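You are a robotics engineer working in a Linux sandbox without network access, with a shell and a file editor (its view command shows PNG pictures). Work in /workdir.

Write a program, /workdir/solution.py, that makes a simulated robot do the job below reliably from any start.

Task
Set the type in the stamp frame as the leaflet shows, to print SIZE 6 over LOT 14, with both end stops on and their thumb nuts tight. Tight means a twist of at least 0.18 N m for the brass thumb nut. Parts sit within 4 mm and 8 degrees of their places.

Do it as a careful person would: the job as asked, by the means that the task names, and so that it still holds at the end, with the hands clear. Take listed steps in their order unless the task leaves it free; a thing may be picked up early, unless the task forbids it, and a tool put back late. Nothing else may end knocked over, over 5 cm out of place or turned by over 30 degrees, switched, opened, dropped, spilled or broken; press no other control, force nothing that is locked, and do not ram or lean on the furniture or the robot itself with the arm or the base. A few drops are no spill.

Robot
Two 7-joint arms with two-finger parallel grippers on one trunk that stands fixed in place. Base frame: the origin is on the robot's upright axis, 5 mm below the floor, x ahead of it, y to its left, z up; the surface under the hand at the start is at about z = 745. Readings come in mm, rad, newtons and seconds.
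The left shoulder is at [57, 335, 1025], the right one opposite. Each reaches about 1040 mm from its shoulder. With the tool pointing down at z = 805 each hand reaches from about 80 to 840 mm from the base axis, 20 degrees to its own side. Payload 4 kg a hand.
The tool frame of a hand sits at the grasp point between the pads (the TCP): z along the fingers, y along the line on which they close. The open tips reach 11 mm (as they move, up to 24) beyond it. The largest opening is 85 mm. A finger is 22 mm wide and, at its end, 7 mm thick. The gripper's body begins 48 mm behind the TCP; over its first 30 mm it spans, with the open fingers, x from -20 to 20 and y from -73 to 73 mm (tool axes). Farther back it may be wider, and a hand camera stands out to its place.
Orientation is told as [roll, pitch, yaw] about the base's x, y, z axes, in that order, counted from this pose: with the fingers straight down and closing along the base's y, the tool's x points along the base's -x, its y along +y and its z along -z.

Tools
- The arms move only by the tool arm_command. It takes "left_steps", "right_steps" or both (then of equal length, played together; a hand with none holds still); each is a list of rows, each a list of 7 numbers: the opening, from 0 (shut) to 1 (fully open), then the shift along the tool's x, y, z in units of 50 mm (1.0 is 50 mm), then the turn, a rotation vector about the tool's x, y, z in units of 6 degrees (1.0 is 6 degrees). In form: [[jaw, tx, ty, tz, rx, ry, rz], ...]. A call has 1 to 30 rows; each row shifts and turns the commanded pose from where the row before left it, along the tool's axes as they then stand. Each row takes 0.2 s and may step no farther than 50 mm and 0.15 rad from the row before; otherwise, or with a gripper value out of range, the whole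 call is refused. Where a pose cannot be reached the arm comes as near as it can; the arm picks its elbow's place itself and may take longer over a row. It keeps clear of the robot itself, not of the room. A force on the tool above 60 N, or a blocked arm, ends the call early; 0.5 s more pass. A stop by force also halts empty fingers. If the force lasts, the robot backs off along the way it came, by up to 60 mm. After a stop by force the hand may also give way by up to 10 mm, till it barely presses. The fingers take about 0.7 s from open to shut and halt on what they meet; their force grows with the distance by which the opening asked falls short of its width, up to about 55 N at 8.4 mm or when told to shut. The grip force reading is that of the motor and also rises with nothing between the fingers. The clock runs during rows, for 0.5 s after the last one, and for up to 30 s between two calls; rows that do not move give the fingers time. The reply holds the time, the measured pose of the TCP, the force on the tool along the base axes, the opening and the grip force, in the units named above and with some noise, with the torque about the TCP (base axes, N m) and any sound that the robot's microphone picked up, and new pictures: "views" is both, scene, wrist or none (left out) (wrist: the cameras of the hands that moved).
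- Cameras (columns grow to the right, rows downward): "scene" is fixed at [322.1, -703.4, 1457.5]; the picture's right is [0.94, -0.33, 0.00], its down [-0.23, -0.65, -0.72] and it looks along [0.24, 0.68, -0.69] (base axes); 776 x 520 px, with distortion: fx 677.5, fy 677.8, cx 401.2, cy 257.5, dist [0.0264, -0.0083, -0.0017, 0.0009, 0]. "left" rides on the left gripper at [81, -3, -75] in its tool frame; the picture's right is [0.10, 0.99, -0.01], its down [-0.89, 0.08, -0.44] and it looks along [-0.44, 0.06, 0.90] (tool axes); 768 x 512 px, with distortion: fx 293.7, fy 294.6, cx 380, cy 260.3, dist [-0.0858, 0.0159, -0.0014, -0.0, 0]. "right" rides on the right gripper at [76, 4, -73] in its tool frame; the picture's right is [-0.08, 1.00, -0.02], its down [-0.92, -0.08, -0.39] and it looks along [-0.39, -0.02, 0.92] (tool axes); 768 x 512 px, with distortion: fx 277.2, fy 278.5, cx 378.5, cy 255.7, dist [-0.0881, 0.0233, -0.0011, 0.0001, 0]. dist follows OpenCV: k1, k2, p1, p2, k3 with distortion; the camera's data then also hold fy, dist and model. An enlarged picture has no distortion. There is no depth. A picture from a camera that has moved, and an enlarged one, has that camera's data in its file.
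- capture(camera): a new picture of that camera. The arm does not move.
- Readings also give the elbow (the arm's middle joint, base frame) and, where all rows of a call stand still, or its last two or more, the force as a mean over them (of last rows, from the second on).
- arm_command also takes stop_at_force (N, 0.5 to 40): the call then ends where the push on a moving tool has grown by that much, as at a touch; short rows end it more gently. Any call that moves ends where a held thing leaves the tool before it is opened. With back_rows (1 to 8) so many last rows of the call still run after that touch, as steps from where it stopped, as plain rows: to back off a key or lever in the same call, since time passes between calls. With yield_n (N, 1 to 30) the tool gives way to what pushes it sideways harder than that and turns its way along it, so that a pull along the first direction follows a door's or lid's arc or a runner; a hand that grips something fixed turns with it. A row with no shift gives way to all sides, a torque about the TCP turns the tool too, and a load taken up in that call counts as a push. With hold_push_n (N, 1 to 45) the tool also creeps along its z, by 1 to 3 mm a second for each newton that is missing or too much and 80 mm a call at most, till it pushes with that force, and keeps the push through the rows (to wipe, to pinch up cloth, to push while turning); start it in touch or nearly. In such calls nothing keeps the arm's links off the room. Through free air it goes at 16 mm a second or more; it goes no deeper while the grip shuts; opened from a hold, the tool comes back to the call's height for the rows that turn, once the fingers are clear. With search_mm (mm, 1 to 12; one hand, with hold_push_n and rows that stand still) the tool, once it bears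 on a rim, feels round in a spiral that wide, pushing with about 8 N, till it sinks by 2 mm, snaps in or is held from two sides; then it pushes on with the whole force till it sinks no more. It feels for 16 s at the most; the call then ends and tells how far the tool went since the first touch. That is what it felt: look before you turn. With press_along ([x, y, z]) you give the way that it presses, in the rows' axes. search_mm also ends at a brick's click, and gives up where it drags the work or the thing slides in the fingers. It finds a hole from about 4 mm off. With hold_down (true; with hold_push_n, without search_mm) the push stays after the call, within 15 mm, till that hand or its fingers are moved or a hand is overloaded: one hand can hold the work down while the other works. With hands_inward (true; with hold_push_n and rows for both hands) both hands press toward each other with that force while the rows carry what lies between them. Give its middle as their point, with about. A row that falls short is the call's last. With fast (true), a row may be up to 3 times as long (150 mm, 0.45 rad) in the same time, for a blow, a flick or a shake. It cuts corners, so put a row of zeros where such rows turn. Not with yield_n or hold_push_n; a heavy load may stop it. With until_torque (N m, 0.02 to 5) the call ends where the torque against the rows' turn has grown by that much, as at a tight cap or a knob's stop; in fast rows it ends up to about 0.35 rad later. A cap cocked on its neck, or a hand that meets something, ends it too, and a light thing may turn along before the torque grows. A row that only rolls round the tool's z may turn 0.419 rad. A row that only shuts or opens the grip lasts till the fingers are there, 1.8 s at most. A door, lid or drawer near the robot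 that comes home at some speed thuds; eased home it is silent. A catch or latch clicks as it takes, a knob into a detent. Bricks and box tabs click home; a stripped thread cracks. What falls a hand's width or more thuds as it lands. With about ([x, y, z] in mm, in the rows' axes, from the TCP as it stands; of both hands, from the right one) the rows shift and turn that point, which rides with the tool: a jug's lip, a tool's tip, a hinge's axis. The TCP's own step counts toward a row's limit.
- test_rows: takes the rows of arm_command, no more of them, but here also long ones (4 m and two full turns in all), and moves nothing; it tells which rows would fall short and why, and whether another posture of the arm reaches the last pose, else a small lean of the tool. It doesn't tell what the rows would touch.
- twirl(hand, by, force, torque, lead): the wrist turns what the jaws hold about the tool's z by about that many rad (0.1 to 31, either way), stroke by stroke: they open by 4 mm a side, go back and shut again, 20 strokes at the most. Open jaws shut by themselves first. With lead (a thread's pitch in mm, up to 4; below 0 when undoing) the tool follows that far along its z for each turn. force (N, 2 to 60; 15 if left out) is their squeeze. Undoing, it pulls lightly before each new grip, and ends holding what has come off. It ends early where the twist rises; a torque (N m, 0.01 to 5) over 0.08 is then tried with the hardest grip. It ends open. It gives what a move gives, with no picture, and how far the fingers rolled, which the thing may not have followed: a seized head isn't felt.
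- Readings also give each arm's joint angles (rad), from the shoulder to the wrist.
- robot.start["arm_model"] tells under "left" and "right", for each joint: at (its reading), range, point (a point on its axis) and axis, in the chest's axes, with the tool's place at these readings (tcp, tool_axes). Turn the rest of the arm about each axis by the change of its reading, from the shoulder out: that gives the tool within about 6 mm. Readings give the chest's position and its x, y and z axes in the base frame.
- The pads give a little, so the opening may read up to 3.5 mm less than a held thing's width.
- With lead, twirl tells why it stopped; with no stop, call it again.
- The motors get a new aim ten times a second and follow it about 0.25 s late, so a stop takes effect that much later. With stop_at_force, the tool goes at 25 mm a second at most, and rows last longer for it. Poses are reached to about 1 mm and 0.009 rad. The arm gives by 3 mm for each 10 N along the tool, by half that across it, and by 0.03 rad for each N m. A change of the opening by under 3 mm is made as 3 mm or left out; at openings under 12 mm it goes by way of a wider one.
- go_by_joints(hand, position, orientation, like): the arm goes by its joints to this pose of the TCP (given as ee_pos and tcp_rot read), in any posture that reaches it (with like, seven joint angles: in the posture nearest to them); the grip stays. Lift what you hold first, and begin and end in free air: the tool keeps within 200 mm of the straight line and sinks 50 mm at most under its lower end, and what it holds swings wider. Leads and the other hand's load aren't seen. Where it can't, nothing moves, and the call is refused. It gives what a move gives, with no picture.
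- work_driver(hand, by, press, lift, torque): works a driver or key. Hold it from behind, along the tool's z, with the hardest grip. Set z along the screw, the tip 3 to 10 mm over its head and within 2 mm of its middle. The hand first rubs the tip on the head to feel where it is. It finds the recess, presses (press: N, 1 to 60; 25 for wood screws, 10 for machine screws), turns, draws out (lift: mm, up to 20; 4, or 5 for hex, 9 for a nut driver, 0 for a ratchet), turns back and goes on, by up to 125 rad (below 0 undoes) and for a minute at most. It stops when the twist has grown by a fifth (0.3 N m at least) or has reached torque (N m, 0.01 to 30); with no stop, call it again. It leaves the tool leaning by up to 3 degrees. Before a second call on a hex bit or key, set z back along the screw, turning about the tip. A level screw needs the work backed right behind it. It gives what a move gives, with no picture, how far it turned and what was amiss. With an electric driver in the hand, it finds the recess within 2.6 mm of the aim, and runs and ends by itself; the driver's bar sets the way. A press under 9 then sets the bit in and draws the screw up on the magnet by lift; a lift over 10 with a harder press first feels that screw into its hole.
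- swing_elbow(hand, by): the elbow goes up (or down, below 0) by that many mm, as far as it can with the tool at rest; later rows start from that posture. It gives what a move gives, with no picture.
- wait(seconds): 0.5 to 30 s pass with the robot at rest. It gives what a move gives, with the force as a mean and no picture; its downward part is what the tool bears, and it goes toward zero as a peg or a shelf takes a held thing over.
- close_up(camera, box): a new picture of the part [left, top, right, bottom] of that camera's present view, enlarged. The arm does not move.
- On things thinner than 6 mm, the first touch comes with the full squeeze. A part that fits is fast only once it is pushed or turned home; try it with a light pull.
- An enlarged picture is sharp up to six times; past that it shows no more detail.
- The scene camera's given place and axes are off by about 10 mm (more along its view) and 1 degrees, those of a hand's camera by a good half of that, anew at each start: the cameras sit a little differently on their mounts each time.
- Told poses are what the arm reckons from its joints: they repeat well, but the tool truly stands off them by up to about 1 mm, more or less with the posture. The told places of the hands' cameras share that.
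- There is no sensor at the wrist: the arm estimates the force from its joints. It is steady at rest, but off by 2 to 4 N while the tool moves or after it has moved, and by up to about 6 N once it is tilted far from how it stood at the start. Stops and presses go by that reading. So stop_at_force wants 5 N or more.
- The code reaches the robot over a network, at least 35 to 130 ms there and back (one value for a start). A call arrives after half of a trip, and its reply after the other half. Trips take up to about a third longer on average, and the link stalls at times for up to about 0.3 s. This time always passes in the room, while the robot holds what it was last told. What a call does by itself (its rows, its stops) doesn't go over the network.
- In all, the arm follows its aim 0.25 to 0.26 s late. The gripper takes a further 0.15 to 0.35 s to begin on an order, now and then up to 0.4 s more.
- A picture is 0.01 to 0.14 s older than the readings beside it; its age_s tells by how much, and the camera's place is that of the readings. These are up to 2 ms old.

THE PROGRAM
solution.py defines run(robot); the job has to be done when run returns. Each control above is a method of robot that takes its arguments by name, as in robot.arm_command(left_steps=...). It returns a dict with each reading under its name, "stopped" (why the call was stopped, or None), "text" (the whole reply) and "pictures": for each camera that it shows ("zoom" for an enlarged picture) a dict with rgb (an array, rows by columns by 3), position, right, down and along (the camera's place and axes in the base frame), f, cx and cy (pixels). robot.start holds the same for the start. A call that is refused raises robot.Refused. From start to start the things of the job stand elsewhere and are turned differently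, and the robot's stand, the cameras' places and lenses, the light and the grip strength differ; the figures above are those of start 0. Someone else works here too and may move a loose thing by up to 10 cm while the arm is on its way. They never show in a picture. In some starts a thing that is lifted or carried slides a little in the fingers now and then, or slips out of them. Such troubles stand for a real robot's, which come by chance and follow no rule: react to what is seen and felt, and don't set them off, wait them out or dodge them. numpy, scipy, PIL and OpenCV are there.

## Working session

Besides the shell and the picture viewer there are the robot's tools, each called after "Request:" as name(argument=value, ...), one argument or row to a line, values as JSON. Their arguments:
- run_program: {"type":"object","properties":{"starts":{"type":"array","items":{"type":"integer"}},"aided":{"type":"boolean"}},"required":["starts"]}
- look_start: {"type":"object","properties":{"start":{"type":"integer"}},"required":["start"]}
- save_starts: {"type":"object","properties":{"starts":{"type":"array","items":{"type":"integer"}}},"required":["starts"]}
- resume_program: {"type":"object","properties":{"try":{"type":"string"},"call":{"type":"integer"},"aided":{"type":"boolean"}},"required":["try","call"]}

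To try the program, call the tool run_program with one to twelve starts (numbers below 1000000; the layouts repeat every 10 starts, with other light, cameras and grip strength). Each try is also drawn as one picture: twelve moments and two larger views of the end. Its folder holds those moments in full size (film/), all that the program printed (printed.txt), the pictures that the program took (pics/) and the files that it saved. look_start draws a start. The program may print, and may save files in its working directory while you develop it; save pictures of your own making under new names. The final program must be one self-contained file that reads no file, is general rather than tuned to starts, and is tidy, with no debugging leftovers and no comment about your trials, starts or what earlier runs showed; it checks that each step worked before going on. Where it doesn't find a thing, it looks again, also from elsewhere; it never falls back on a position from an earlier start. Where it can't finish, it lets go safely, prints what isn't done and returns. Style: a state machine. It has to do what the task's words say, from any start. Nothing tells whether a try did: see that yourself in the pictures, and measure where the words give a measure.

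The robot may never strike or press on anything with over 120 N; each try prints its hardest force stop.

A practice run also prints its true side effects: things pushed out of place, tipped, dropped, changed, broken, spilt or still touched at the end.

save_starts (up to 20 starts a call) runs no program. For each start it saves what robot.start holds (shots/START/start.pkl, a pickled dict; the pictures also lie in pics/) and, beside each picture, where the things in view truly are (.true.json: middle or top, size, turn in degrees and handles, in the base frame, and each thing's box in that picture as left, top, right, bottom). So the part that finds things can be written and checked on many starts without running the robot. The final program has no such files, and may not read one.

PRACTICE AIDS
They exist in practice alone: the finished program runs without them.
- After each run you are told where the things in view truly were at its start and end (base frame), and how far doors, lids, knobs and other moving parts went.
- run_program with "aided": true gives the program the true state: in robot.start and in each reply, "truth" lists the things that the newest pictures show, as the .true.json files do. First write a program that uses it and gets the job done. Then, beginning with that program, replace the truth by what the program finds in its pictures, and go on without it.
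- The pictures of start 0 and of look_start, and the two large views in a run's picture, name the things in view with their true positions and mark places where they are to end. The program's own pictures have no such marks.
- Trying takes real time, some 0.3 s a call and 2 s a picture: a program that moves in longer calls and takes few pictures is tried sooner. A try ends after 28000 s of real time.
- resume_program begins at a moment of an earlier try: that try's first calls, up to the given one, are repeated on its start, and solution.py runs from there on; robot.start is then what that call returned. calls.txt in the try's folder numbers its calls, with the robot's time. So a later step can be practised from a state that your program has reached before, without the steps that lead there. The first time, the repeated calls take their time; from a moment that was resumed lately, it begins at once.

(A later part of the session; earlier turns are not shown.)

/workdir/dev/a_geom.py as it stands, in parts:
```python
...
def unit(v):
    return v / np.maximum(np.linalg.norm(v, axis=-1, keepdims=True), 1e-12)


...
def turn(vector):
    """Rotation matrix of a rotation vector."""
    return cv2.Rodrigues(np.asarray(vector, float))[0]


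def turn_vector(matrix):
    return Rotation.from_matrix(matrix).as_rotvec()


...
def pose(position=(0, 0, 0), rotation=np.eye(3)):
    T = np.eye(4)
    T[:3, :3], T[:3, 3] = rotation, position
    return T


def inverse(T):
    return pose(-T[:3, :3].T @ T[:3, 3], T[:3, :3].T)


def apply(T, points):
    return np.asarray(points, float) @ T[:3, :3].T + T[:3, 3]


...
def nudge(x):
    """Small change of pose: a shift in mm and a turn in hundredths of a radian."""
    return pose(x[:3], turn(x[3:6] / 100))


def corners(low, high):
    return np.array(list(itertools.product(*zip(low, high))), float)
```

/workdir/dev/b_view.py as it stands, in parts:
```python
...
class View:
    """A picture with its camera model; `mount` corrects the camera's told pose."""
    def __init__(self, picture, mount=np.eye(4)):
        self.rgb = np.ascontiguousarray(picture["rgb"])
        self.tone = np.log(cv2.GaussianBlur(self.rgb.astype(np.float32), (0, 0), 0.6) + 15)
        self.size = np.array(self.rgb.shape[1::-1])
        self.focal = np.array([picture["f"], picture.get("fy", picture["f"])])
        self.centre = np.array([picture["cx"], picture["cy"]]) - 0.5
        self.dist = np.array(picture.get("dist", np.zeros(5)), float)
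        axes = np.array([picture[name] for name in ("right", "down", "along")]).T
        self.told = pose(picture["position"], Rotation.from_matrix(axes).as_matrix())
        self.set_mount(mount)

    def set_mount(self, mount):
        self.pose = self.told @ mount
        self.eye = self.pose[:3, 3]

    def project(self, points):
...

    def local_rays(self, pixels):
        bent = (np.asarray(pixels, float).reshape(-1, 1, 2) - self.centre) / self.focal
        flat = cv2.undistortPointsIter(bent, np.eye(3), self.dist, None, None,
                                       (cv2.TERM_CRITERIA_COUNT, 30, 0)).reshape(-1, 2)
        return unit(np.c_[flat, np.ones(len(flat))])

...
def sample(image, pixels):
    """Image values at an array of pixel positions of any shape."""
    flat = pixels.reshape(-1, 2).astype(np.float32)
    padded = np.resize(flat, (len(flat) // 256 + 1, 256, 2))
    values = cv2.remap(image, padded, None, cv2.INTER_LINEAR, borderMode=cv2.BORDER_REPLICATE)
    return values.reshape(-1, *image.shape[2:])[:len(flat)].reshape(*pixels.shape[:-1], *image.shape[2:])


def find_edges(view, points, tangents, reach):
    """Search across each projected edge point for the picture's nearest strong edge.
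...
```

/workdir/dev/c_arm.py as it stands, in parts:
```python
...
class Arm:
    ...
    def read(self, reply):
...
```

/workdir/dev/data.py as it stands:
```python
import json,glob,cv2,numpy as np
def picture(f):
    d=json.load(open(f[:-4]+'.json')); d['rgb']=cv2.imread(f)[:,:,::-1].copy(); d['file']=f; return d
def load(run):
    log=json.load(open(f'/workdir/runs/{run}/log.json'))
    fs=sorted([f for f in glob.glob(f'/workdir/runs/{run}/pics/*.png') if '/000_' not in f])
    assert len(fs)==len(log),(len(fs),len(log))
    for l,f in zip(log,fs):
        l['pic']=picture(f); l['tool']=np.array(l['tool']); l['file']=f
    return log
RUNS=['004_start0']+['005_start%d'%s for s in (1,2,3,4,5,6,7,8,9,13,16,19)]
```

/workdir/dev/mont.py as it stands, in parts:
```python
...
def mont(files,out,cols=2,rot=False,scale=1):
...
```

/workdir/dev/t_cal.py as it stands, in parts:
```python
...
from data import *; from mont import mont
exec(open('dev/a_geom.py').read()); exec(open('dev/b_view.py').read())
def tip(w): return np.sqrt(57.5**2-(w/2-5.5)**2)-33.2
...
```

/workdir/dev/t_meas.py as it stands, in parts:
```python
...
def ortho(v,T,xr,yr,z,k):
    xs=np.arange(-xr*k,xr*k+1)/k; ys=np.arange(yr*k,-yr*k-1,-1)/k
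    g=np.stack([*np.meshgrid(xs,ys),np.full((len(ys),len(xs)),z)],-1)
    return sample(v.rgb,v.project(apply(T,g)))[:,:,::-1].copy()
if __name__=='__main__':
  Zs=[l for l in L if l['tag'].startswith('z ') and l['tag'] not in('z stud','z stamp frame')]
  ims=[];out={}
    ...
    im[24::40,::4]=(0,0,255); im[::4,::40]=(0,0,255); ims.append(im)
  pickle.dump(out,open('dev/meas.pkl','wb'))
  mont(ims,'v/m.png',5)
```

View /workdir/v/m.png

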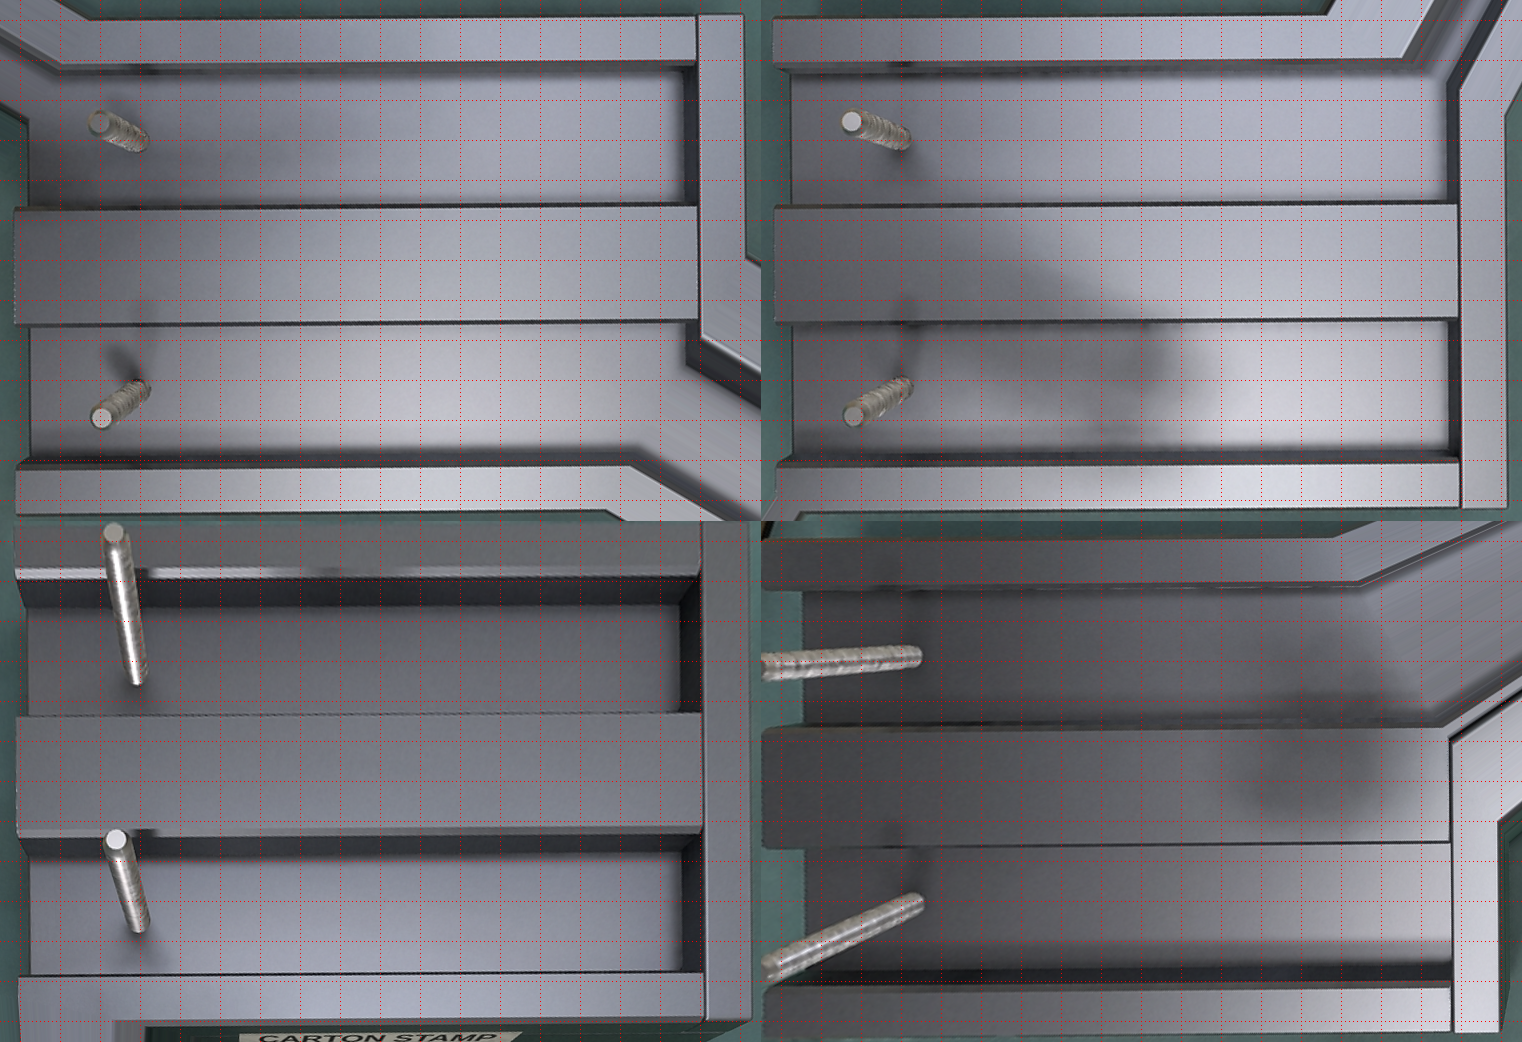

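```bash
cd /workdir; cat > /tmp/t.py <<'E'
exec(open('dev/t_meas.py').read().split("if __name__=='__main__':\n  Zs")[0])
S=1.023
T0=pose([558,12.5,744.4],turn(Z*np.radians(-88)))
F=[l['v'] for l in L if l['tag'] in('z stamp frame','z stud')]
names='hl hw f t wall yc ch c cz sx sy sr st sc'.split()
p0=np.array([88,60,12,22,76.5,30,16.5,1.2,1.2,-61.5,30,3,49,2.3])
def model(p,eye):
    hl,hw,f,t,wall,yc,ch,c,cz,sx,sy,sr,st,sc=p*S; Ls=[]
    for sg in(1,-1):
        for y,n in((sg*(yc+ch),-sg),(sg*(yc-ch),sg),(sg*hw,sg)):
            vis=(eye[1]-y)*n
            Ls.append(((-hl+3,y-n*c,t),(wall-3,y-n*c,t),1))
            Ls.append(((-hl+3,y,t-cz),(wall-8,y,t-cz),vis>-0.3*(eye[2]-t)))
            if abs(y)<55: Ls.append(((-hl+3,y,f),(wall-12,y,f),vis>25))
        Ls.append(((wall,sg*(yc-12),t),(wall,sg*(yc+12),t),1))
        Ls.append(((wall,sg*(yc-8),f),(wall,sg*(yc+8),f),eye[0]<50))
        Ls.append(((-hl,sg*(yc-8),f),(-hl,sg*(yc+8),f),1))
        ax=np.array([sx,sg*sy,0]); o=unit(np.cross(eye-ax,Z))*sr
        for k in(1,-1): Ls.append((ax+k*o+Z*(f+3),ax+k*o+Z*(st-3),1))
    Ls+=[((hl,-55,t),(hl,55,t),1),((-hl,-11,t),(-hl,11,t),1)]
    P=np.concatenate([np.linspace(a,b,12) for a,b,w in Ls]); Tn=np.repeat([unit(np.subtract(b,a)) for a,b,w in Ls],12,0); W=np.repeat([float(w) for a,b,w in Ls],12)
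    a=np.arange(12)*np.pi/6; ring=np.c_[np.cos(a),np.sin(a),0*a]
    for sg in(1,-1): P=np.r_[P,ring*sc+[sx,sg*sy,st]];Tn=np.r_[Tn,np.cross(Z,ring)];W=np.r_[W,np.ones(12)]
    return P,Tn,W
n=len(F); x=np.r_[p0,np.zeros(4),np.zeros(3*n)]; m=len(p0)
def Tv(x,i): return T0@pose(x[m:m+3]+x[m+4+3*i:m+7+3*i],turn(Z*x[m+3]/100))
for reach in(2.5,1.5,1,0.7,0.6,0.6):
    obs=[]
    for i,v in enumerate(F):
        T=Tv(x,i); e=apply(inverse(T),v.eye); P,Tn,W=model(x[:m],e); P=apply(T,P); f,nn,st=find_edges(v,P,Tn@T[:3,:3].T,reach)
        W=W*st*((f>5)&(f<v.size-5)).all(1); obs.append((e,f,nn,W))
    def res(x): return np.concatenate([W*((v.project(apply(Tv(x,i),model(x[:m],e)[0]))-f)*nn).sum(1) for i,(v,(e,f,nn,W)) in enumerate(zip(F,obs))]+[x[m+4:]*0.3,[x[m+2]*5]])
    x=optimize.least_squares(res,x,loss='cauchy',f_scale=reach/4).x
print(dict(zip(names,np.round(x[:m],2).tolist())),np.round(x[m:m+4],2),np.round(x[m+4:].reshape(-1,3),1).tolist(),np.std(res(x)))
ims=[]
for i in(3,11):
    v=F[i];T=Tv(x,i);P,Tn,W=model(x[:m],obs[i][0]); im=v.rgb[:,:,::-1].copy()
    for u in v.project(apply(T,P[W>0])): cv2.circle(im,tuple(np.round(u).astype(int).tolist()),1,(0,0,255),-1)
    ims.append(im)
mont(ims,'v/m.png',2,True)
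# glyphs
M=pickle.load(open('dev/meas.pkl','rb'))
def arc(cx,cy,rx,ry,a,b): t=np.radians(np.linspace(a,b,24)); return np.c_[cx+rx*np.cos(t),cy+ry*np.sin(t)]
G={'letter t block':(lambda a,h:[[(-a,h),(a,h)],[(0,h),(0,-h)]],[7.3,11.2]),
'letter z block':(lambda a,h:[[(a,h),(-a,h),(a,-h),(-a,-h)]],[7,11.2]),
'letter l block':(lambda a,h:[[(a,h),(a,-h),(-a,-h)]],[4.7,11.2]),
'letter i block':(lambda h:[[(0,h),(0,-h)]],[11.2]),
'letter e block':(lambda a,h,b:[[(-a,h),(a,h),(a,-h),(-a,-h)],[(a,0),(-b,0)]],[5.4,11.2,3.3]),
'figure one block':(lambda a,h,b,c:[[(-a,-h),(-a,h),(b,c)]],[2.4,11.2,3.5,5]),
'figure four block':(lambda a,h,b,c,d:[[(-a,-h),(-a,h),(b,-c),(-d,-c)]],[4.2,11.2,8.3,4.5,8.3]),
'letter o block':(lambda a,h:[arc(0,0,a,h,0,360)],[9.2,11.2]),
'letter s block':(lambda a,h,b,c,d:[arc(0,h/2,a,h/2,c,-90),arc(0,-h/2,b,h/2,90,d)],[6.1,11.2,6.1,155,335]),
'figure six block':(lambda a,h,b,cx,cy,e,f:[arc(0,b-h,a,b,0,360),arc(cx,cy,a-cx,e,f,90)],[7.6,11.2,6.7,-3.8,-4.5,15.7,0])}
byfile={l['file']:l['v'] for l in L}
for name,(fn,q0) in G.items():
    T,h,fs,hand,_=M[name]; v=byfile[fs[0]]; im=ortho(v,T,15,18,h[2]+1.1,8)[:,:,2].astype(np.float32)
    im=cv2.resize(im,None,fx=3,fy=3); th=(np.percentile(im[100:-100,250:-250],3)+np.percentile(im[100:-100,250:-250],97))/2-15
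    cs=np.concatenate(cv2.findContours((im<th).astype(np.uint8),cv2.RETR_LIST,cv2.CHAIN_APPROX_NONE)[0])[::3,0]
    pts=np.c_[((cs[:,0]+.5)/3-.5)/8-15,18-((cs[:,1]+.5)/3-.5)/8]; pts=pts[(abs(pts)<h[:2]-1.1).all(1)]/S
    def res(q):
        st=[np.array(s,float) for s in fn(*q[4:])]; a=np.concatenate([s[:-1] for s in st]); b=np.concatenate([s[1:] for s in st])
        P=((pts-q[:2])@turn(Z*q[2]/100)[:2,:2])[:,None]-a; t=np.clip((P*(b-a)).sum(2)/((b-a)**2).sum(1),0,1)
        return np.linalg.norm(P-t[...,None]*(b-a),axis=2).min(1)-q[3]
    r=optimize.least_squares(res,[0,0,0,1.9]+q0,loss='cauchy',f_scale=0.2)
    print(name,np.round(r.x[:4],2),np.round(r.x[4:],2),'rms %.2f max %.2f'%(np.std(res(r.x)),abs(res(r.x)).max()))
E
python3 /tmp/t.py
```

```text
{'hl': 87.31, 'hw': 60.11, 'f': 14.9, 't': 23.77, 'wall': 76.54, 'yc': 31.04, 'ch': 16.42, 'c': 1.16, 'cz': 1.33, 'sx': -59.98, 'sy': 31.04, 'sr': 2.98, 'st': 48.9, 'sc': 1.9} [-0.08 -0.37  0.    0.76] [[-0.1, -0.6, -0.1], [0.0, -0.6, -0.0], [0.1, 0.1, -0.3], [0.2, -0.1, 0.1], [0.2, 0.1, 0.3], [-0.0, 0.1, 0.2], [0.0, -0.0, -0.1], [0.1, 0.0, -0.0], [-0.1, 0.2, -0.4], [-0.1, 0.1, -0.3], [-0.0, -0.1, 0.7], [-0.3, 0.1, 0.4]] 0.12730241758815114
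letter t block [ 0.   -0.07 -0.17  2.03] [ 7.22 11.14] rms 0.07 max 0.49
letter z block [-0.18 -0.19  0.62  2.06] [ 6.87 11.21] rms 0.08 max 0.35
letter l block [-0.11 -0.05 -0.    2.08] [ 4.61 11.08] rms 0.06 max 0.37
letter i block [ 0.15  0.16 -0.25  1.97] [11.22] rms 0.02 max 0.07
letter e block [ 0.46  0.1  -0.36  2.08] [ 5.52 11.15  3.28] rms 1.26 max 5.00
figure one block [-0.5  -0.05 -0.7   2.12] [ 2.17 11.05  3.41  5.21] rms 0.11 max 0.52
figure four block [-0.52 -0.09 -0.33  2.01] [ 3.64 11.13  8.95  4.45  7.79] rms 0.13 max 0.71
letter o block [0.77 0.19 1.35 2.03] [ 9.2  11.17] rms 1.28 max 7.47
letter s block [0.09 0.12 0.77 2.02] [  6.16  11.17   6.18 152.88 333.47] rms 0.08 max 0.36
figure six block [-0.07  3.24  0.76  2.  ] [ 7.63 14.28  6.66 -3.65 -7.59 15.65 -0.27] rms 0.05 max 0.34
```

View /workdir/v/m.png

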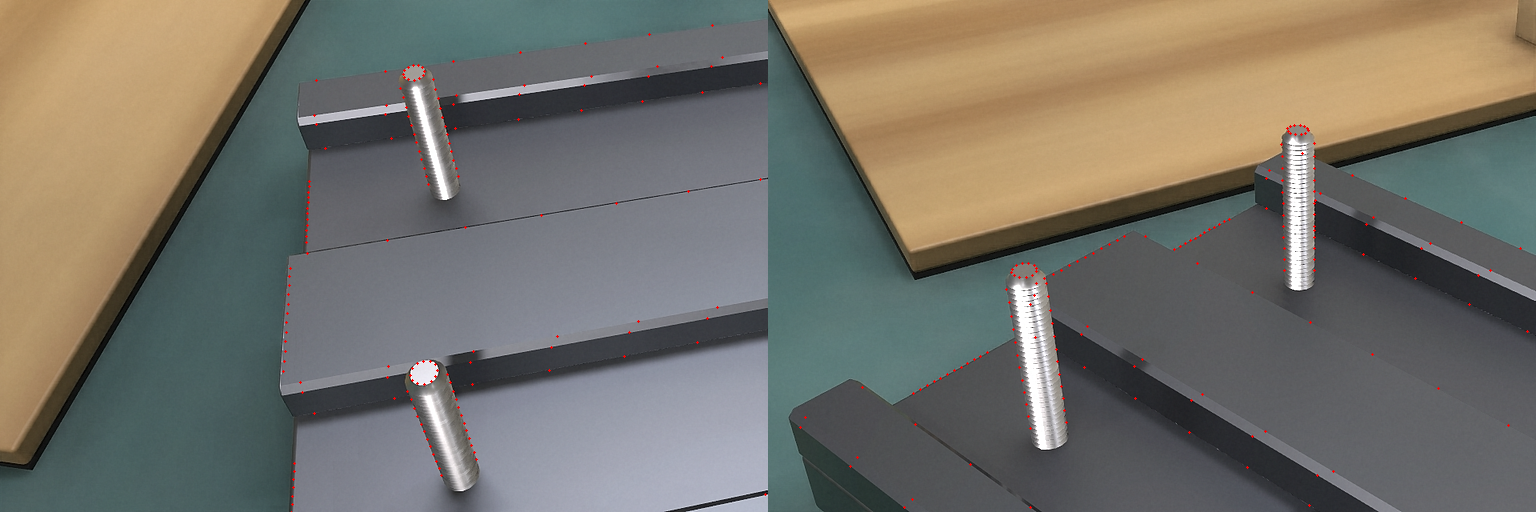

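```bash
cd /workdir; cat > dev/d_shape.py <<'E'
# ---------------------------------------------------------------- shapes (mm, at scale 1)

def arc(cx, cy, rx, ry, start=0, end=360):
    t = np.radians(np.linspace(start, end, 21))
    return np.c_[cx + rx * np.cos(t), cy + ry * np.sin(t)]


TYPE_LENGTH, TYPE_HEIGHT, RELIEF, STROKE_RADIUS, CAP = 32.0, 21.7, 2.3, 2.0, 11.15
# Width of each block and the strokes of its mirrored character.
TYPE = {
    "S": (20.0, [arc(0, CAP / 2, 6.15, CAP / 2, 153, -90), arc(0, -CAP / 2, 6.15, CAP / 2, 90, 333)]),
    "I": (11.0, [[(0, CAP), (0, -CAP)]]),
    "Z": (21.5, [[(6.85, CAP), (-6.85, CAP), (6.85, -CAP), (-6.85, -CAP)]]),
    "E": (18.4, [[(-5.45, CAP), (5.45, CAP), (5.45, -CAP), (-5.45, -CAP)], [(5.45, 0), (-3.3, 0)]]),
    "6": (23.1, [arc(0, -4.45, 7.63, 6.68), arc(-3.65, -4.45, 11.28, 15.6, 0, 90)]),
    "L": (17.0, [[(4.65, CAP), (4.65, -CAP), (-4.65, -CAP)]]),
    "O": (26.1, [arc(0, 0, 9.2, CAP)]),
    "T": (22.2, [[(-7.2, CAP), (7.2, CAP)], [(0, CAP), (0, -CAP)]]),
    "1": (14.5, [[(-2.8, -CAP), (-2.8, CAP), (2.8, 5.2)]]),
    "4": (24.5, [[(-4.2, -CAP), (-4.2, CAP), (8.4, -4.5), (-8.4, -4.5)]]),
}
SPACERS = {"wide spacer": 24.0, "narrow spacer": 13.7}
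SPACER_HEIGHT = 20.0
STOP, STOP_SIZE, STOP_HOLE = "end stop", (31.2, 32.0, 20.0), 4.0
NUT, NUT_RADIUS, NUT_HEIGHT, NUT_HOLE = "thumb nut", 12.25, 12.0, 4.1
# The frame's x runs from the studs to the end wall, its y away from the label.
FRAME_HALF = (88.0, 60.0)
FLOOR, RAIL_TOP, CHAMFER, END_WALL = 15.0, 23.9, 1.2, 76.0
CHANNEL_Y, CHANNEL_HALF = 31.0, 16.4
STUD_X, STUD_RADIUS, STUD_TOP = -60.0, 3.0, 49.0
# Each channel's type from the end wall on, in the order of the leaflet's steps.
LINES = [(CHANNEL_Y, ["S", "I", "Z", "E", "wide spacer", "6"]),
         (-CHANNEL_Y, ["L", "O", "T", "narrow spacer", "1", "4"])]

HALF_TURNS = [np.eye(3)] + [turn(np.pi * axis) for axis in (Z, X, Y)]


def ring(count):
    angles = np.arange(count) * 2 * np.pi / count
    return np.c_[np.cos(angles), np.sin(angles), 0 * angles]


def spaced(a, b, pitch):
    """Points about `pitch` apart along a line, clear of its ends."""
    count = max(2, round(np.linalg.norm(np.subtract(b, a)) / pitch))
    return np.linspace(a, b, 2 * count + 1)[1::2]


def from_strokes(points, strokes):
    """Vectors to the points from the nearest place on the strokes."""
    a = np.concatenate([np.array(s, float)[:-1] for s in strokes])
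    along = np.concatenate([np.diff(s, axis=0) for s in strokes])
    offsets = points[:, None, :2] - a
    offsets -= np.clip((offsets * along).sum(2) / (along ** 2).sum(1), 0, 1)[..., None] * along
    nearest = offsets[np.arange(len(points)), np.linalg.norm(offsets, axis=2).argmin(1)]
    return np.c_[nearest, np.zeros(len(points))]


class Shape:
    """What a thing looks like: edge points, skin points and the boxes that it fills.

    An edge lies between two faces and is rounded by `radius`. It counts in full as an
    outline, by `crease` where both faces show, and only while `facing` faces the camera.
    """

    def __init__(self, name, material, half, symmetries, scale):
        self.name, self.material, self.symmetries, self.scale = name, material, symmetries, scale
        self.half = np.multiply(half, scale)
        self.edges, self.skin, self.boxes = np.zeros((0, 17)), np.zeros((0, 7)), []

    def add_edges(self, points, first, second, radius=0.0, crease=0.5, facing=(0, 0, 0)):
        columns = np.broadcast_arrays(points * self.scale, unit(np.cross(first, second)), first, second, facing)
        extra = np.tile([radius * self.scale, crease], (len(points), 1))
        self.edges = np.r_[self.edges, np.hstack([*columns, extra])]

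    def add_skin(self, points, normals, dark=False):
        rows = np.c_[points * self.scale, normals + 0 * points, dark + np.zeros(len(points))]
        self.skin = np.r_[self.skin, rows]

    def add_box(self, low, high):
        low, high = np.multiply(low, self.scale), np.multiply(high, self.scale)
        self.boxes.append(((low + high) / 2, abs(high - low) / 2))

    def add_cuboid(self, half, radius, marking=None):
        """`marking` gives the distance of a face's points from its dark marks (negative inside)."""
        for a, b, c in ((X, Y, Z), (Y, Z, X), (Z, X, Y)):
            for first, second in itertools.product((b, -b), (c, -c)):
                middle, length = (first + second) * (half - radius), a * (half - 1)
                self.add_edges(spaced(middle - length, middle + length, 4.0), first, second, radius)
            for normal in (a, -a):
                pitch = 2.0 if marking and a is Z else 4.0
                rows, columns = (spaced(-d * (half - 0.5), d * (half - 0.5), pitch) for d in (b, c))
                points = (rows[:, None] + columns + normal * half).reshape(-1, 3)
                clear = marking(points, normal) if marking and a is Z else np.ones(len(points))
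                keep = abs(clear) > 0.5
                self.add_skin(points[keep], normal, clear[keep] < 0)

    def seen_from(self, eye):
        """Edge points, tangents, outward directions and weights for an eye in the shape's axes."""
        points, tangents, first, second, facing = np.split(self.edges[:, :15], 5, axis=1)
        radius, crease = self.edges[:, 15:].T
        sight = unit(eye - points)
        shows_first, shows_second = (sight * first).sum(1) > 0, (sight * second).sum(1) > 0
        both = shows_first & shows_second
        outward = unit(np.cross(tangents, sight))
        outward *= np.sign((outward * (first + second)).sum(1))[:, None]
        weights = np.where(both, crease, shows_first | shows_second)
        weights *= (sight * facing).sum(1) >= 0.15 * facing.any(1)
        points = points + radius[:, None] * np.where(both[:, None], unit(first + second), outward)
        outward *= (~both & ~facing.any(1))[:, None]
        keep = weights > 0
        return points[keep], tangents[keep], outward[keep], weights[keep]

    def solids(self, T):
        return [(T @ pose(centre), half) for centre, half in self.boxes]

    def depth(self, rotation):
        """How far the shape reaches below its origin when turned so."""
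        down = -rotation[2]
        if self.name == NUT:
            return self.half[0] * np.hypot(*down[:2]) + self.half[2] * abs(down[2])
        return max(centre @ down + half @ abs(down) for centre, half in self.boxes)


def type_shape(name, scale):
    width, strokes = TYPE[name]
    half = np.array([width, TYPE_LENGTH, TYPE_HEIGHT]) / 2
    shape = Shape(name, "wood", half, HALF_TURNS[:2 if name in "SIZO" else 1], scale)

    def marking(points, normal):
        return np.linalg.norm(from_strokes(points, strokes), axis=1) - STROKE_RADIUS * normal[2]

    shape.add_cuboid(half, 0.8, marking)
    grid = np.mgrid[-14:14:0.5, -16:16:0.5, 0:1].reshape(3, -1).T
    away = from_strokes(grid, strokes)
    near = abs(np.linalg.norm(away, axis=1) - STROKE_RADIUS - 0.9) < 0.3
    outward = unit(away[near])
    outline = grid[near] - away[near] + STROKE_RADIUS * outward + half * Z
    thinned = np.unique(np.round(outline / 2.5), axis=0, return_index=True)[1]
    shape.add_edges(outline[thinned], outward[thinned], -Z, crease=0, facing=Z)
    shape.add_edges(outline[thinned] + RELIEF * Z, outward[thinned], Z, crease=0, facing=Z)
    shape.add_box(-half, half + RELIEF * Z)
    return shape


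def spacer_shape(name, scale):
    half = np.array([SPACERS[name], TYPE_LENGTH, SPACER_HEIGHT]) / 2
    shape = Shape(name, "red", half, HALF_TURNS, scale)
    shape.add_cuboid(half, 0.8)
    shape.add_box(-half, half)
    return shape


def stop_shape(scale):
    half = np.array(STOP_SIZE) / 2
    shape = Shape(STOP, "black", half, HALF_TURNS, scale)
    shape.add_cuboid(half, 0.4, lambda points, normal: np.hypot(*points.T[:2]) - STOP_HOLE)
    for normal in (Z, -Z):
        shape.add_edges(ring(16) * STOP_HOLE + normal * half, -ring(16), normal, crease=1, facing=normal)
    shape.add_box(-half, half)
    return shape


def nut_shape(scale):
    half = np.array([NUT_RADIUS, NUT_RADIUS, NUT_HEIGHT / 2])
    shape = Shape(NUT, "brass", half, HALF_TURNS, scale)
    for normal in (Z, -Z):
        shape.add_edges((ring(28) + normal) * (half - 1.2), ring(28), normal, 1.2, crease=0.3)
        shape.add_edges(ring(12) * NUT_HOLE + normal * half, -ring(12), normal, crease=1, facing=normal)
        shape.add_skin(ring(6) * 1.5 + normal * half, normal, dark=True)
        shape.add_skin((ring(20) + 0.4 * normal) * half, ring(20))
        for radius in (6.5, 10.0):
            shape.add_skin(ring(20) * radius + normal * half, normal)
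    shape.add_box(-half, half)
    return shape


def frame_shape(scale):
    length, width = FRAME_HALF
    shape = Shape("frame", "steel", (length, width, RAIL_TOP), HALF_TURNS[:1], scale)

    def line(a, b, first, second, pitch=6.0, **options):
        shape.add_edges(spaced(a, b, pitch), first, second, **{"crease": 1, **options})

    for side in (1, -1):
        middle = side * CHANNEL_Y
        for y, normal in ((middle + CHANNEL_HALF, -Y), (middle - CHANNEL_HALF, Y), (side * width, side * Y)):
            ends, slant = np.array([(-length, y, RAIL_TOP), (END_WALL, y, RAIL_TOP)]), unit(normal + Z)
            line(*(ends - CHAMFER * normal), Z, slant)
            line(*(ends - CHAMFER * Z), normal, slant, 12.0, facing=unit(2 * normal + Z))
            if abs(y) < width:
                line(*(ends - (RAIL_TOP - FLOOR) * Z), Z, normal, 12.0, facing=normal)
        across = np.array([(0, middle - 15, 0), (0, middle + 15, 0)])
        line(*(across + (END_WALL, 0, FLOOR)), Z, -X, 4.0, facing=-X)
        line(*(across + (0.5 - length, 0, FLOOR - 0.5)), Z, -X, 4.0, radius=0.5)
        line(*(across + (END_WALL + 0.6, 0, RAIL_TOP - 0.6)), Z, -X, 4.0, radius=0.6)
        stud = np.array([STUD_X, middle, 0.0])
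        for first, second in zip(ring(4), np.roll(ring(4), 1, 0)):
            line(stud + (FLOOR + 2) * Z, stud + (STUD_TOP - 2) * Z, first, second, 3.0,
                 radius=STUD_RADIUS, crease=0)
        shape.add_edges(stud + ring(8) * 1.9 + STUD_TOP * Z, ring(8), Z, crease=1)
        shape.add_box(stud - STUD_RADIUS * (X + Y), stud + (STUD_RADIUS, STUD_RADIUS, STUD_TOP))
        shape.add_box((-length, middle + side * CHANNEL_HALF, 0), (length, side * width, RAIL_TOP))
    line((length - 0.6, -width, RAIL_TOP - 0.6), (length - 0.6, width, RAIL_TOP - 0.6), Z, X, 4.0, radius=0.6)
    line((-length, -13, RAIL_TOP), (-length, 13, RAIL_TOP), Z, -X, 4.0)
    shape.add_box((-length, CHANNEL_HALF - CHANNEL_Y, 0), (length, CHANNEL_Y - CHANNEL_HALF, RAIL_TOP))
    shape.add_box((END_WALL, -width, 0), (length, width, RAIL_TOP))
    shape.add_box((-length, -width, 0), (length, width, FLOOR))
    return shape


# ---------------------------------------------------------------- the hand's own shape

def tip_depth(opening):
    """How far the fingertips reach beyond the TCP."""
    return np.sqrt(57.5 ** 2 - (opening / 2 - 5.5) ** 2) - 33.0


def finger_pieces(opening):
    """Corner points, in the tool's axes, of convex pieces that cover both fingers."""
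    y, z = opening / 2, tip_depth(opening)
    pieces = [corners((-11, y, z - 38), (11, y + 7.5, z)),
              corners((-7.5, y + 7, z - 40), (7.5, y + 13.5, z - 6.5)),
              np.r_[corners((-14, y + 1, z - 52), (14, y + 33, z - 37)),
                    corners((-20, y - 8, z - 66), (20, y + 30, z - 56)),
                    corners((-20, 6, -80), (20, 73, -75))]]
    return pieces + [piece * (1, -1, 1) for piece in pieces]


E
cat > dev/e_fit.py <<'E'
# ---------------------------------------------------------------- fitting shapes to pictures

def hidden(points, eye, solids):
    """Which points lie behind one of the boxes, seen from the eye."""
    blocked = np.zeros(len(points), bool)
    for T, half in solids:
        start = (points - T[:3, 3]) @ T[:3, :3]
        way = (eye - points) @ T[:3, :3] + 1e-9
        core = half - 1.0
        enter, leave = (-np.sign(way) * core - start) / way, (np.sign(way) * core - start) / way
        blocked |= np.maximum(enter.max(1), 0) < np.minimum(leave.min(1), 1)
    return blocked


def edge_equations(shape, T, view, reach, solids):
    """Rows for least squares: derivatives (shift, turn, stretch), misses, strengths, weights."""
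    local, tangents, _, weights = shape.seen_from(apply(inverse(T), view.eye))
    points = apply(T, local)
    own = shape.solids(T) if len(shape.boxes) > 1 else []
    keep = view.shows(points) & ~hidden(points, view.eye, [*solids, *own])
    if keep.sum() < 8:
        return np.zeros((0, 12))
    local, points = local[keep], points[keep]
    found, normals, strengths = find_edges(view, points, tangents[keep] @ T[:3, :3].T, reach)
    pixels = view.project(points)
    slopes = ((view.project(points[:, None] + 0.1 * T[:3, :3].T) - pixels[:, None]) * normals[:, None]).sum(2) / 0.1
    return np.c_[slopes, np.cross(local, slopes) / 100, slopes * local / 100,
                 ((pixels - found) * normals).sum(1), strengths, weights[keep]]


def solve_edges(rows, basis, tolerance):
    """Robust least-squares step within the span of `basis`."""
    slopes, misses = rows[:, :9] @ basis.T, rows[:, 9]
    step = np.zeros(len(basis))
    damping = np.diag(abs(basis) @ np.repeat([0.2, 0.005, 0.005], 3))
    for width in np.geomspace(3 * tolerance, tolerance, 6):
        weights = rows[:, 10] * rows[:, 11] / (1 + ((misses + slopes @ step) / width) ** 2) ** 2
        step = -np.linalg.solve(slopes.T @ (slopes * weights[:, None]) + damping, slopes.T @ (weights * misses))
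    return step @ basis


FREE = np.eye(9)[:6]
LEVEL = np.eye(9)[[0, 1, 2, 5]]


def fit(shape, T, views, reaches=(3, 2, 1.5, 1, 1), basis=FREE, solids=()):
    """Draw a shape onto the edges in the views; gives its pose and the share of edges met."""
    share = 0.0
    for reach in reaches:
        rows = np.concatenate([edge_equations(shape, T, view, reach, solids) for view in views])
        if len(rows) < 12:
            return T, 0.0
        step = solve_edges(rows, basis, 0.5 * reach)
        T = T @ nudge(step)
        misses = rows[:, 9] + rows[:, :9] @ step
        share = np.average(rows[:, 10] / (1 + (misses / 0.7) ** 2), weights=rows[:, 11])
    return T, share


def stretch(shape, T, views, axes, solids=()):
    """By what fraction the thing is larger than its shape along each of the given axis groups."""
    basis = np.r_[LEVEL, np.c_[np.zeros((len(axes), 6)), axes]]
    rows = np.concatenate([edge_equations(shape, T, view, 1.5, solids) for view in views])
    return solve_edges(rows, basis, 0.5)[6:] / 100


E
python3 - <<'E'
s=open('dev/b_view.py').read()
s=s.replace('''        self.set_mount(mount)

''','''        self.set_mount(mount)
        self.clear = np.pad(np.ones(self.size[::-1] - 8, np.uint8), 4)

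''',1)
s=s.replace('''    def local_rays(self''','''    def mask_fingers(self, tool, opening, margin=2.0):
        """Mark the pixels that the hand's own fingers cover."""
        covered = np.pad(np.zeros(self.size[::-1] - 2, np.uint8), 1, constant_values=1)
        for piece in finger_pieces(opening):
            first, second = np.triu_indices(len(piece), 1)
            outline = self.project(apply(tool, np.linspace(piece[first], piece[second], 5).reshape(-1, 3)))
            cv2.fillConvexPoly(covered, cv2.convexHull(outline.astype(np.int32)), 1)
        size = 2 * round(margin * self.focal[0] / 110) + 1
        self.clear = 1 - cv2.dilate(covered, cv2.getStructuringElement(cv2.MORPH_ELLIPSE, (size, size)))

    def shows(self, points):
        ahead = unit(np.asarray(points) - self.eye) @ self.pose[:3, 2] > 0.47
        return ahead & (sample(self.clear, self.project(points)) > 0)

    def local_rays(self''',1)
open('dev/b_view.py','w').write(s)
E
cat > dev/env.py <<'E'
import sys,time,pickle,os; sys.path.insert(0,'/workdir/dev')
from data import *; from mont import mont
for f in sorted(glob.glob('/workdir/dev/[a-m]_*.py')): exec(compile(open(f).read(),f,'exec'))
cal=pickle.load(open('/workdir/dev/cal1.pkl','rb'))
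SC=[1.023,1.053,1.067,0.979,1.071,0.937,1.027,0.94,0.993,0.993]
NAME={'letter %s block'%c.lower():c for c in 'SIZELOT'}; NAME.update({'figure six block':'6','figure one block':'1','figure four block':'4','wide spacer':'wide spacer','narrow spacer':'narrow spacer','end stop':STOP,'brass thumb nut':NUT,'stamp frame':'frame'})
def shapes_for(s): return {**{n:type_shape(n,s) for n in TYPE},**{n:spacer_shape(n,s) for n in SPACERS},STOP:stop_shape(s),NUT:nut_shape(s),'frame':frame_shape(s)}
def loadv(run):
    L=load(run)
    for l in L:
        l['v']=View(l['pic'],nudge(cal[run,l['hand']])); l['v'].mask_fingers(l['tool'],l['width']); l['v'].hand=l['hand']
    return L
def truth(Ls):
    out=[]
    for l in Ls:
        for t in l['truth']:
            if t['name'] in NAME and not any(n==NAME[t['name']] and np.linalg.norm(np.subtract(t['centre'],u['centre']))<10 for n,_,u in out):
                T=pose(t['centre'],turn(Z*np.radians(t['yaw'])))
                if 'block' in t['name']: T[2,3]-=1.15
                if 'frame' in t['name']: T[2,3]=(t['foot_top_z'][0]+t['centre'][2]-t['size'][0]*24.5/176+t['foot_top_z'][1]-t['size'][0]*49/176)/3
                out.append((NAME[t['name']],T,t))
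    return out
def draw(v,items,P=None,size=70,out=200):
    K=out/(size*v.focal[0]/((P-v.eye)@v.pose[:3,2])) if P is not None else 1
    if P is None: im=v.rgb[:,:,::-1].copy(); o=np.zeros(2)
    else:
        o=v.project(P)-out/2/K
        im=cv2.warpAffine(v.rgb[:,:,::-1].copy(),np.array([[K,0,-K*o[0]],[0,K,-K*o[1]]]),(out,out),flags=cv2.INTER_CUBIC)
    for sh,T,*c in items:
        p=apply(T,sh.seen_from(apply(inverse(T),v.eye))[0]); p=p[v.shows(p)]
        for u in (v.project(p)-o)*K: cv2.circle(im,tuple((u*8).round().astype(int).tolist()),6,c[0] if c else (255,0,255),-1,cv2.LINE_AA,3)
    return im
E
cat > /tmp/t.py <<'E'
exec(open('dev/env.py').read())
np.set_printoptions(suppress=True,linewidth=200,precision=2)
ST={}
for run in RUNS:
    L=loadv(run); s=SC[int(run.split('start')[1])%10]; sh=shapes_for(s); t0=time.time()
    C=[l for l in L if l['tag']!='survey']; E={'left':[],'right':[]}; Q={}
    for a,b in zip(C[::2],C[1::2]):
        n=NAME[a['tag']]; c=[q for q in truth([b,a]) if q[0]==n]
        _,T,t=min(c,key=lambda q:np.linalg.norm(q[1][:3,3]-b['tool'][:3,3]))
        if t['tilt']>50: continue
        T2,q=fit(sh[n],T,[a['v'],b['v']],basis=LEVEL if n=='frame' else FREE); Q.setdefault(sh[n].material,[]).append(q)
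        e=np.r_[T2[:3,3]-T[:3,3],np.degrees(turn_vector(T2[:3,:3]@T[:3,:3].T))]
        if n==NUT:e[5]=0
        if t['tilt']: print('   tilted',n,t['tilt'],e,round(q,2))
        else: E[a['hand']].append(e)
        if n=='frame':continue
        for l in L:
            v=l['v']; k=sh[n].skin; P=apply(T2,k[:,:3]); vis=v.shows(P)&((unit(v.eye-P)*(k[:,3:6]@T2[:3,:3].T)).sum(1)>0.3)&(np.linalg.norm(v.eye-P,axis=1)<380)
            for nm,m in((sh[n].material+' top',(k[:,5]>0.9)&(k[:,6]==0)),(sh[n].material+' side',(k[:,5]<0.9)),(sh[n].material+' dark',k[:,6]>0)):
                if (m&vis).sum()>4: ST.setdefault((run,l['hand']),{}).setdefault(nm,[]).append(np.median(sample(v.tone,v.project(P[m&vis])),0))
    for l in L:
        v=l['v']; P=apply(l['tool'],[(11,sg*46.7,z) for sg in(1,-1) for z in range(-20,0,2)])
        ST[run,l['hand']].setdefault('pad',[]).append(np.median(sample(v.tone,v.project(P)),0))
        tn=v.tone[::6,::6].reshape(-1,3); g=tn[:,1]-tn[:,0]>0.17
        if g.sum()>500: ST[run,l['hand']].setdefault('table',[]).append(np.median(tn[g],0))
        g=(tn[:,0]-tn[:,2]>0.3)&(tn[:,0]-tn[:,1]<0.4)&(tn[:,0]-tn[:,1]>0)
        if g.sum()>800: ST[run,l['hand']].setdefault('board',[]).append(np.median(tn[g],0))
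    print(run,'L',np.mean(E['left'],0)[:3],'R',np.mean(E['right'],0)[:3],'max',abs(np.r_[E['left'],E['right']]).max(0),{k:round(float(min(q)),2) for k,q in Q.items()})
pickle.dump(ST,open('dev/col.pkl','wb'))
col={'wood top':(0,255,255),'wood side':(0,160,160),'wood dark':(255,80,0),'red top':(0,0,255),'red side':(0,0,160),'black top':(200,200,200),'black side':(110,110,110),'brass top':(255,0,255),'brass side':(160,0,160),'table':(0,255,0),'board':(0,128,255),'pad':(255,255,255)}
ims=[np.zeros((500,500,3),np.uint8) for i in range(3)]
for key,d in ST.items():
    w=np.median(d['pad'],0); w-=w[1]
    for nm,c in col.items():
        for t in d.get(nm,[]):
            for i,u in enumerate((t,t-w)): cv2.circle(ims[i],(int(200+250*(u[0]-u[1])),int(100-250*(u[2]-u[1]))),0,c)
            cv2.circle(ims[2],(int(200+250*(u[0]-u[1])),int((5.7-u[1])*170)),0,c)
for im in ims: im[::50,::5]=90; im[::5,::50]=90
mont(ims,'v/m.png',3)
E
python3 /tmp/t.py
```

```text
004_start0 L [ 0.02  0.84 -1.03] R [ 0.08  0.23 -0.63] max [0.74 1.68 2.08 6.87 4.35 0.55] {'steel': 0.73, 'wood': 0.78, 'brass': 0.75, 'red': 0.86, 'black': 0.81}
   tilted T 18 [ 0.31  0.94 -0.01 15.16 -3.03 -2.82] 0.73
005_start1 L [0.08 0.4  0.25] R [0.14 0.34 0.27] max [1.68 0.94 1.1  1.96 7.43 0.88] {'steel': 0.73, 'wood': 0.72, 'black': 0.78, 'brass': 0.67, 'red': 0.87}
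005_start2 L [ 0.03 -1.04 -0.05] R [0.13 0.03 0.49] max [1.48 1.68 1.84 2.71 2.55 0.69] {'red': 0.93, 'steel': 0.73, 'wood': 0.78, 'brass': 0.71, 'black': 0.83}
005_start3 L [ 0.08 -0.09  0.28] R [ 0.42 -0.12  1.18] max [1.03 2.05 2.19 2.65 3.41 1.25] {'wood': 0.54, 'red': 0.91, 'brass': 0.7, 'steel': 0.7, 'black': 0.81}
   tilted thumb nut 17 [  0.42   0.    -0.06 -19.62   4.11   0.  ] 0.75
005_start4 L [-0.13 -0.37 -0.21] R [ 0.09  0.01 -0.19] max [0.66 0.88 0.91 0.99 1.78 0.81] {'red': 0.87, 'steel': 0.67, 'black': 0.81, 'wood': 0.74, 'brass': 0.75}
   tilted O 19 [ -0.6    0.96   0.49   3.32 -15.    -0.82] 0.79
005_start5 L [-0.01  0.03 -0.64] R [-0.28  0.45  0.52] max [1.19 0.84 1.67 1.44 3.67 1.08] {'steel': 0.75, 'wood': 0.77, 'black': 0.83, 'brass': 0.67, 'red': 0.91}
005_start6 L [0.85 0.6  0.05] R [1.48 0.56 0.43] max [1.8  1.41 1.27 1.72 3.28 1.08] {'steel': 0.71, 'wood': 0.73, 'black': 0.78, 'brass': 0.75, 'red': 0.9}
005_start7 L [-0.37  0.79 -0.78] R [ 0.08 -0.13 -0.59] max [0.91 1.67 2.3  2.48 4.53 0.88] {'black': 0.76, 'steel': 0.73, 'red': 0.92, 'wood': 0.74, 'brass': 0.67}
005_start8 L [ 0.73  0.43 -0.29] R [ 0.13 -0.14 -0.72] max [1.36 1.19 2.33 5.94 2.36 1.06] {'wood': 0.69, 'steel': 0.68, 'red': 0.89, 'black': 0.81, 'brass': 0.0}
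   tilted wide spacer 27 [ 1.67  0.04 -0.91  6.83 12.46 -3.9 ] 0.76
005_start9 L [ 1.16 -0.17 -0.38] R [ 0.07 -0.28 -0.17] max [2.42 0.8  1.54 2.12 3.28 1.04] {'wood': 0.69, 'steel': 0.74, 'brass': 0.0, 'red': 0.76, 'black': 0.79}
005_start13 L [-0.13  0.79 -1.24] R [-0.03 -0.06  0.71] max [1.11 1.64 3.12 3.86 4.79 1.  ] {'wood': 0.63, 'red': 0.84, 'steel': 0.68, 'black': 0.75, 'brass': 0.7}
005_start16 L [ 0.4  -0.97  0.23] R [ 0.47 -0.76 -0.22] max [ 1.38  1.4   1.49  4.49 11.28  0.8 ] {'steel': 0.72, 'wood': 0.68, 'black': 0.76, 'brass': 0.65, 'red': 0.88}
   tilted wide spacer 25 [-0.17 -0.81 -1.23  1.05 21.14 -3.82] 0.9
005_start19 L [-0.62 -0.86 -0.08] R [ 0.09  0.12 -0.12] max [1.58 1.32 1.67 2.31 3.21 1.27] {'wood': 0.66, 'steel': 0.69, 'brass': 0.0, 'red': 0.9, 'black': 0.76}
```

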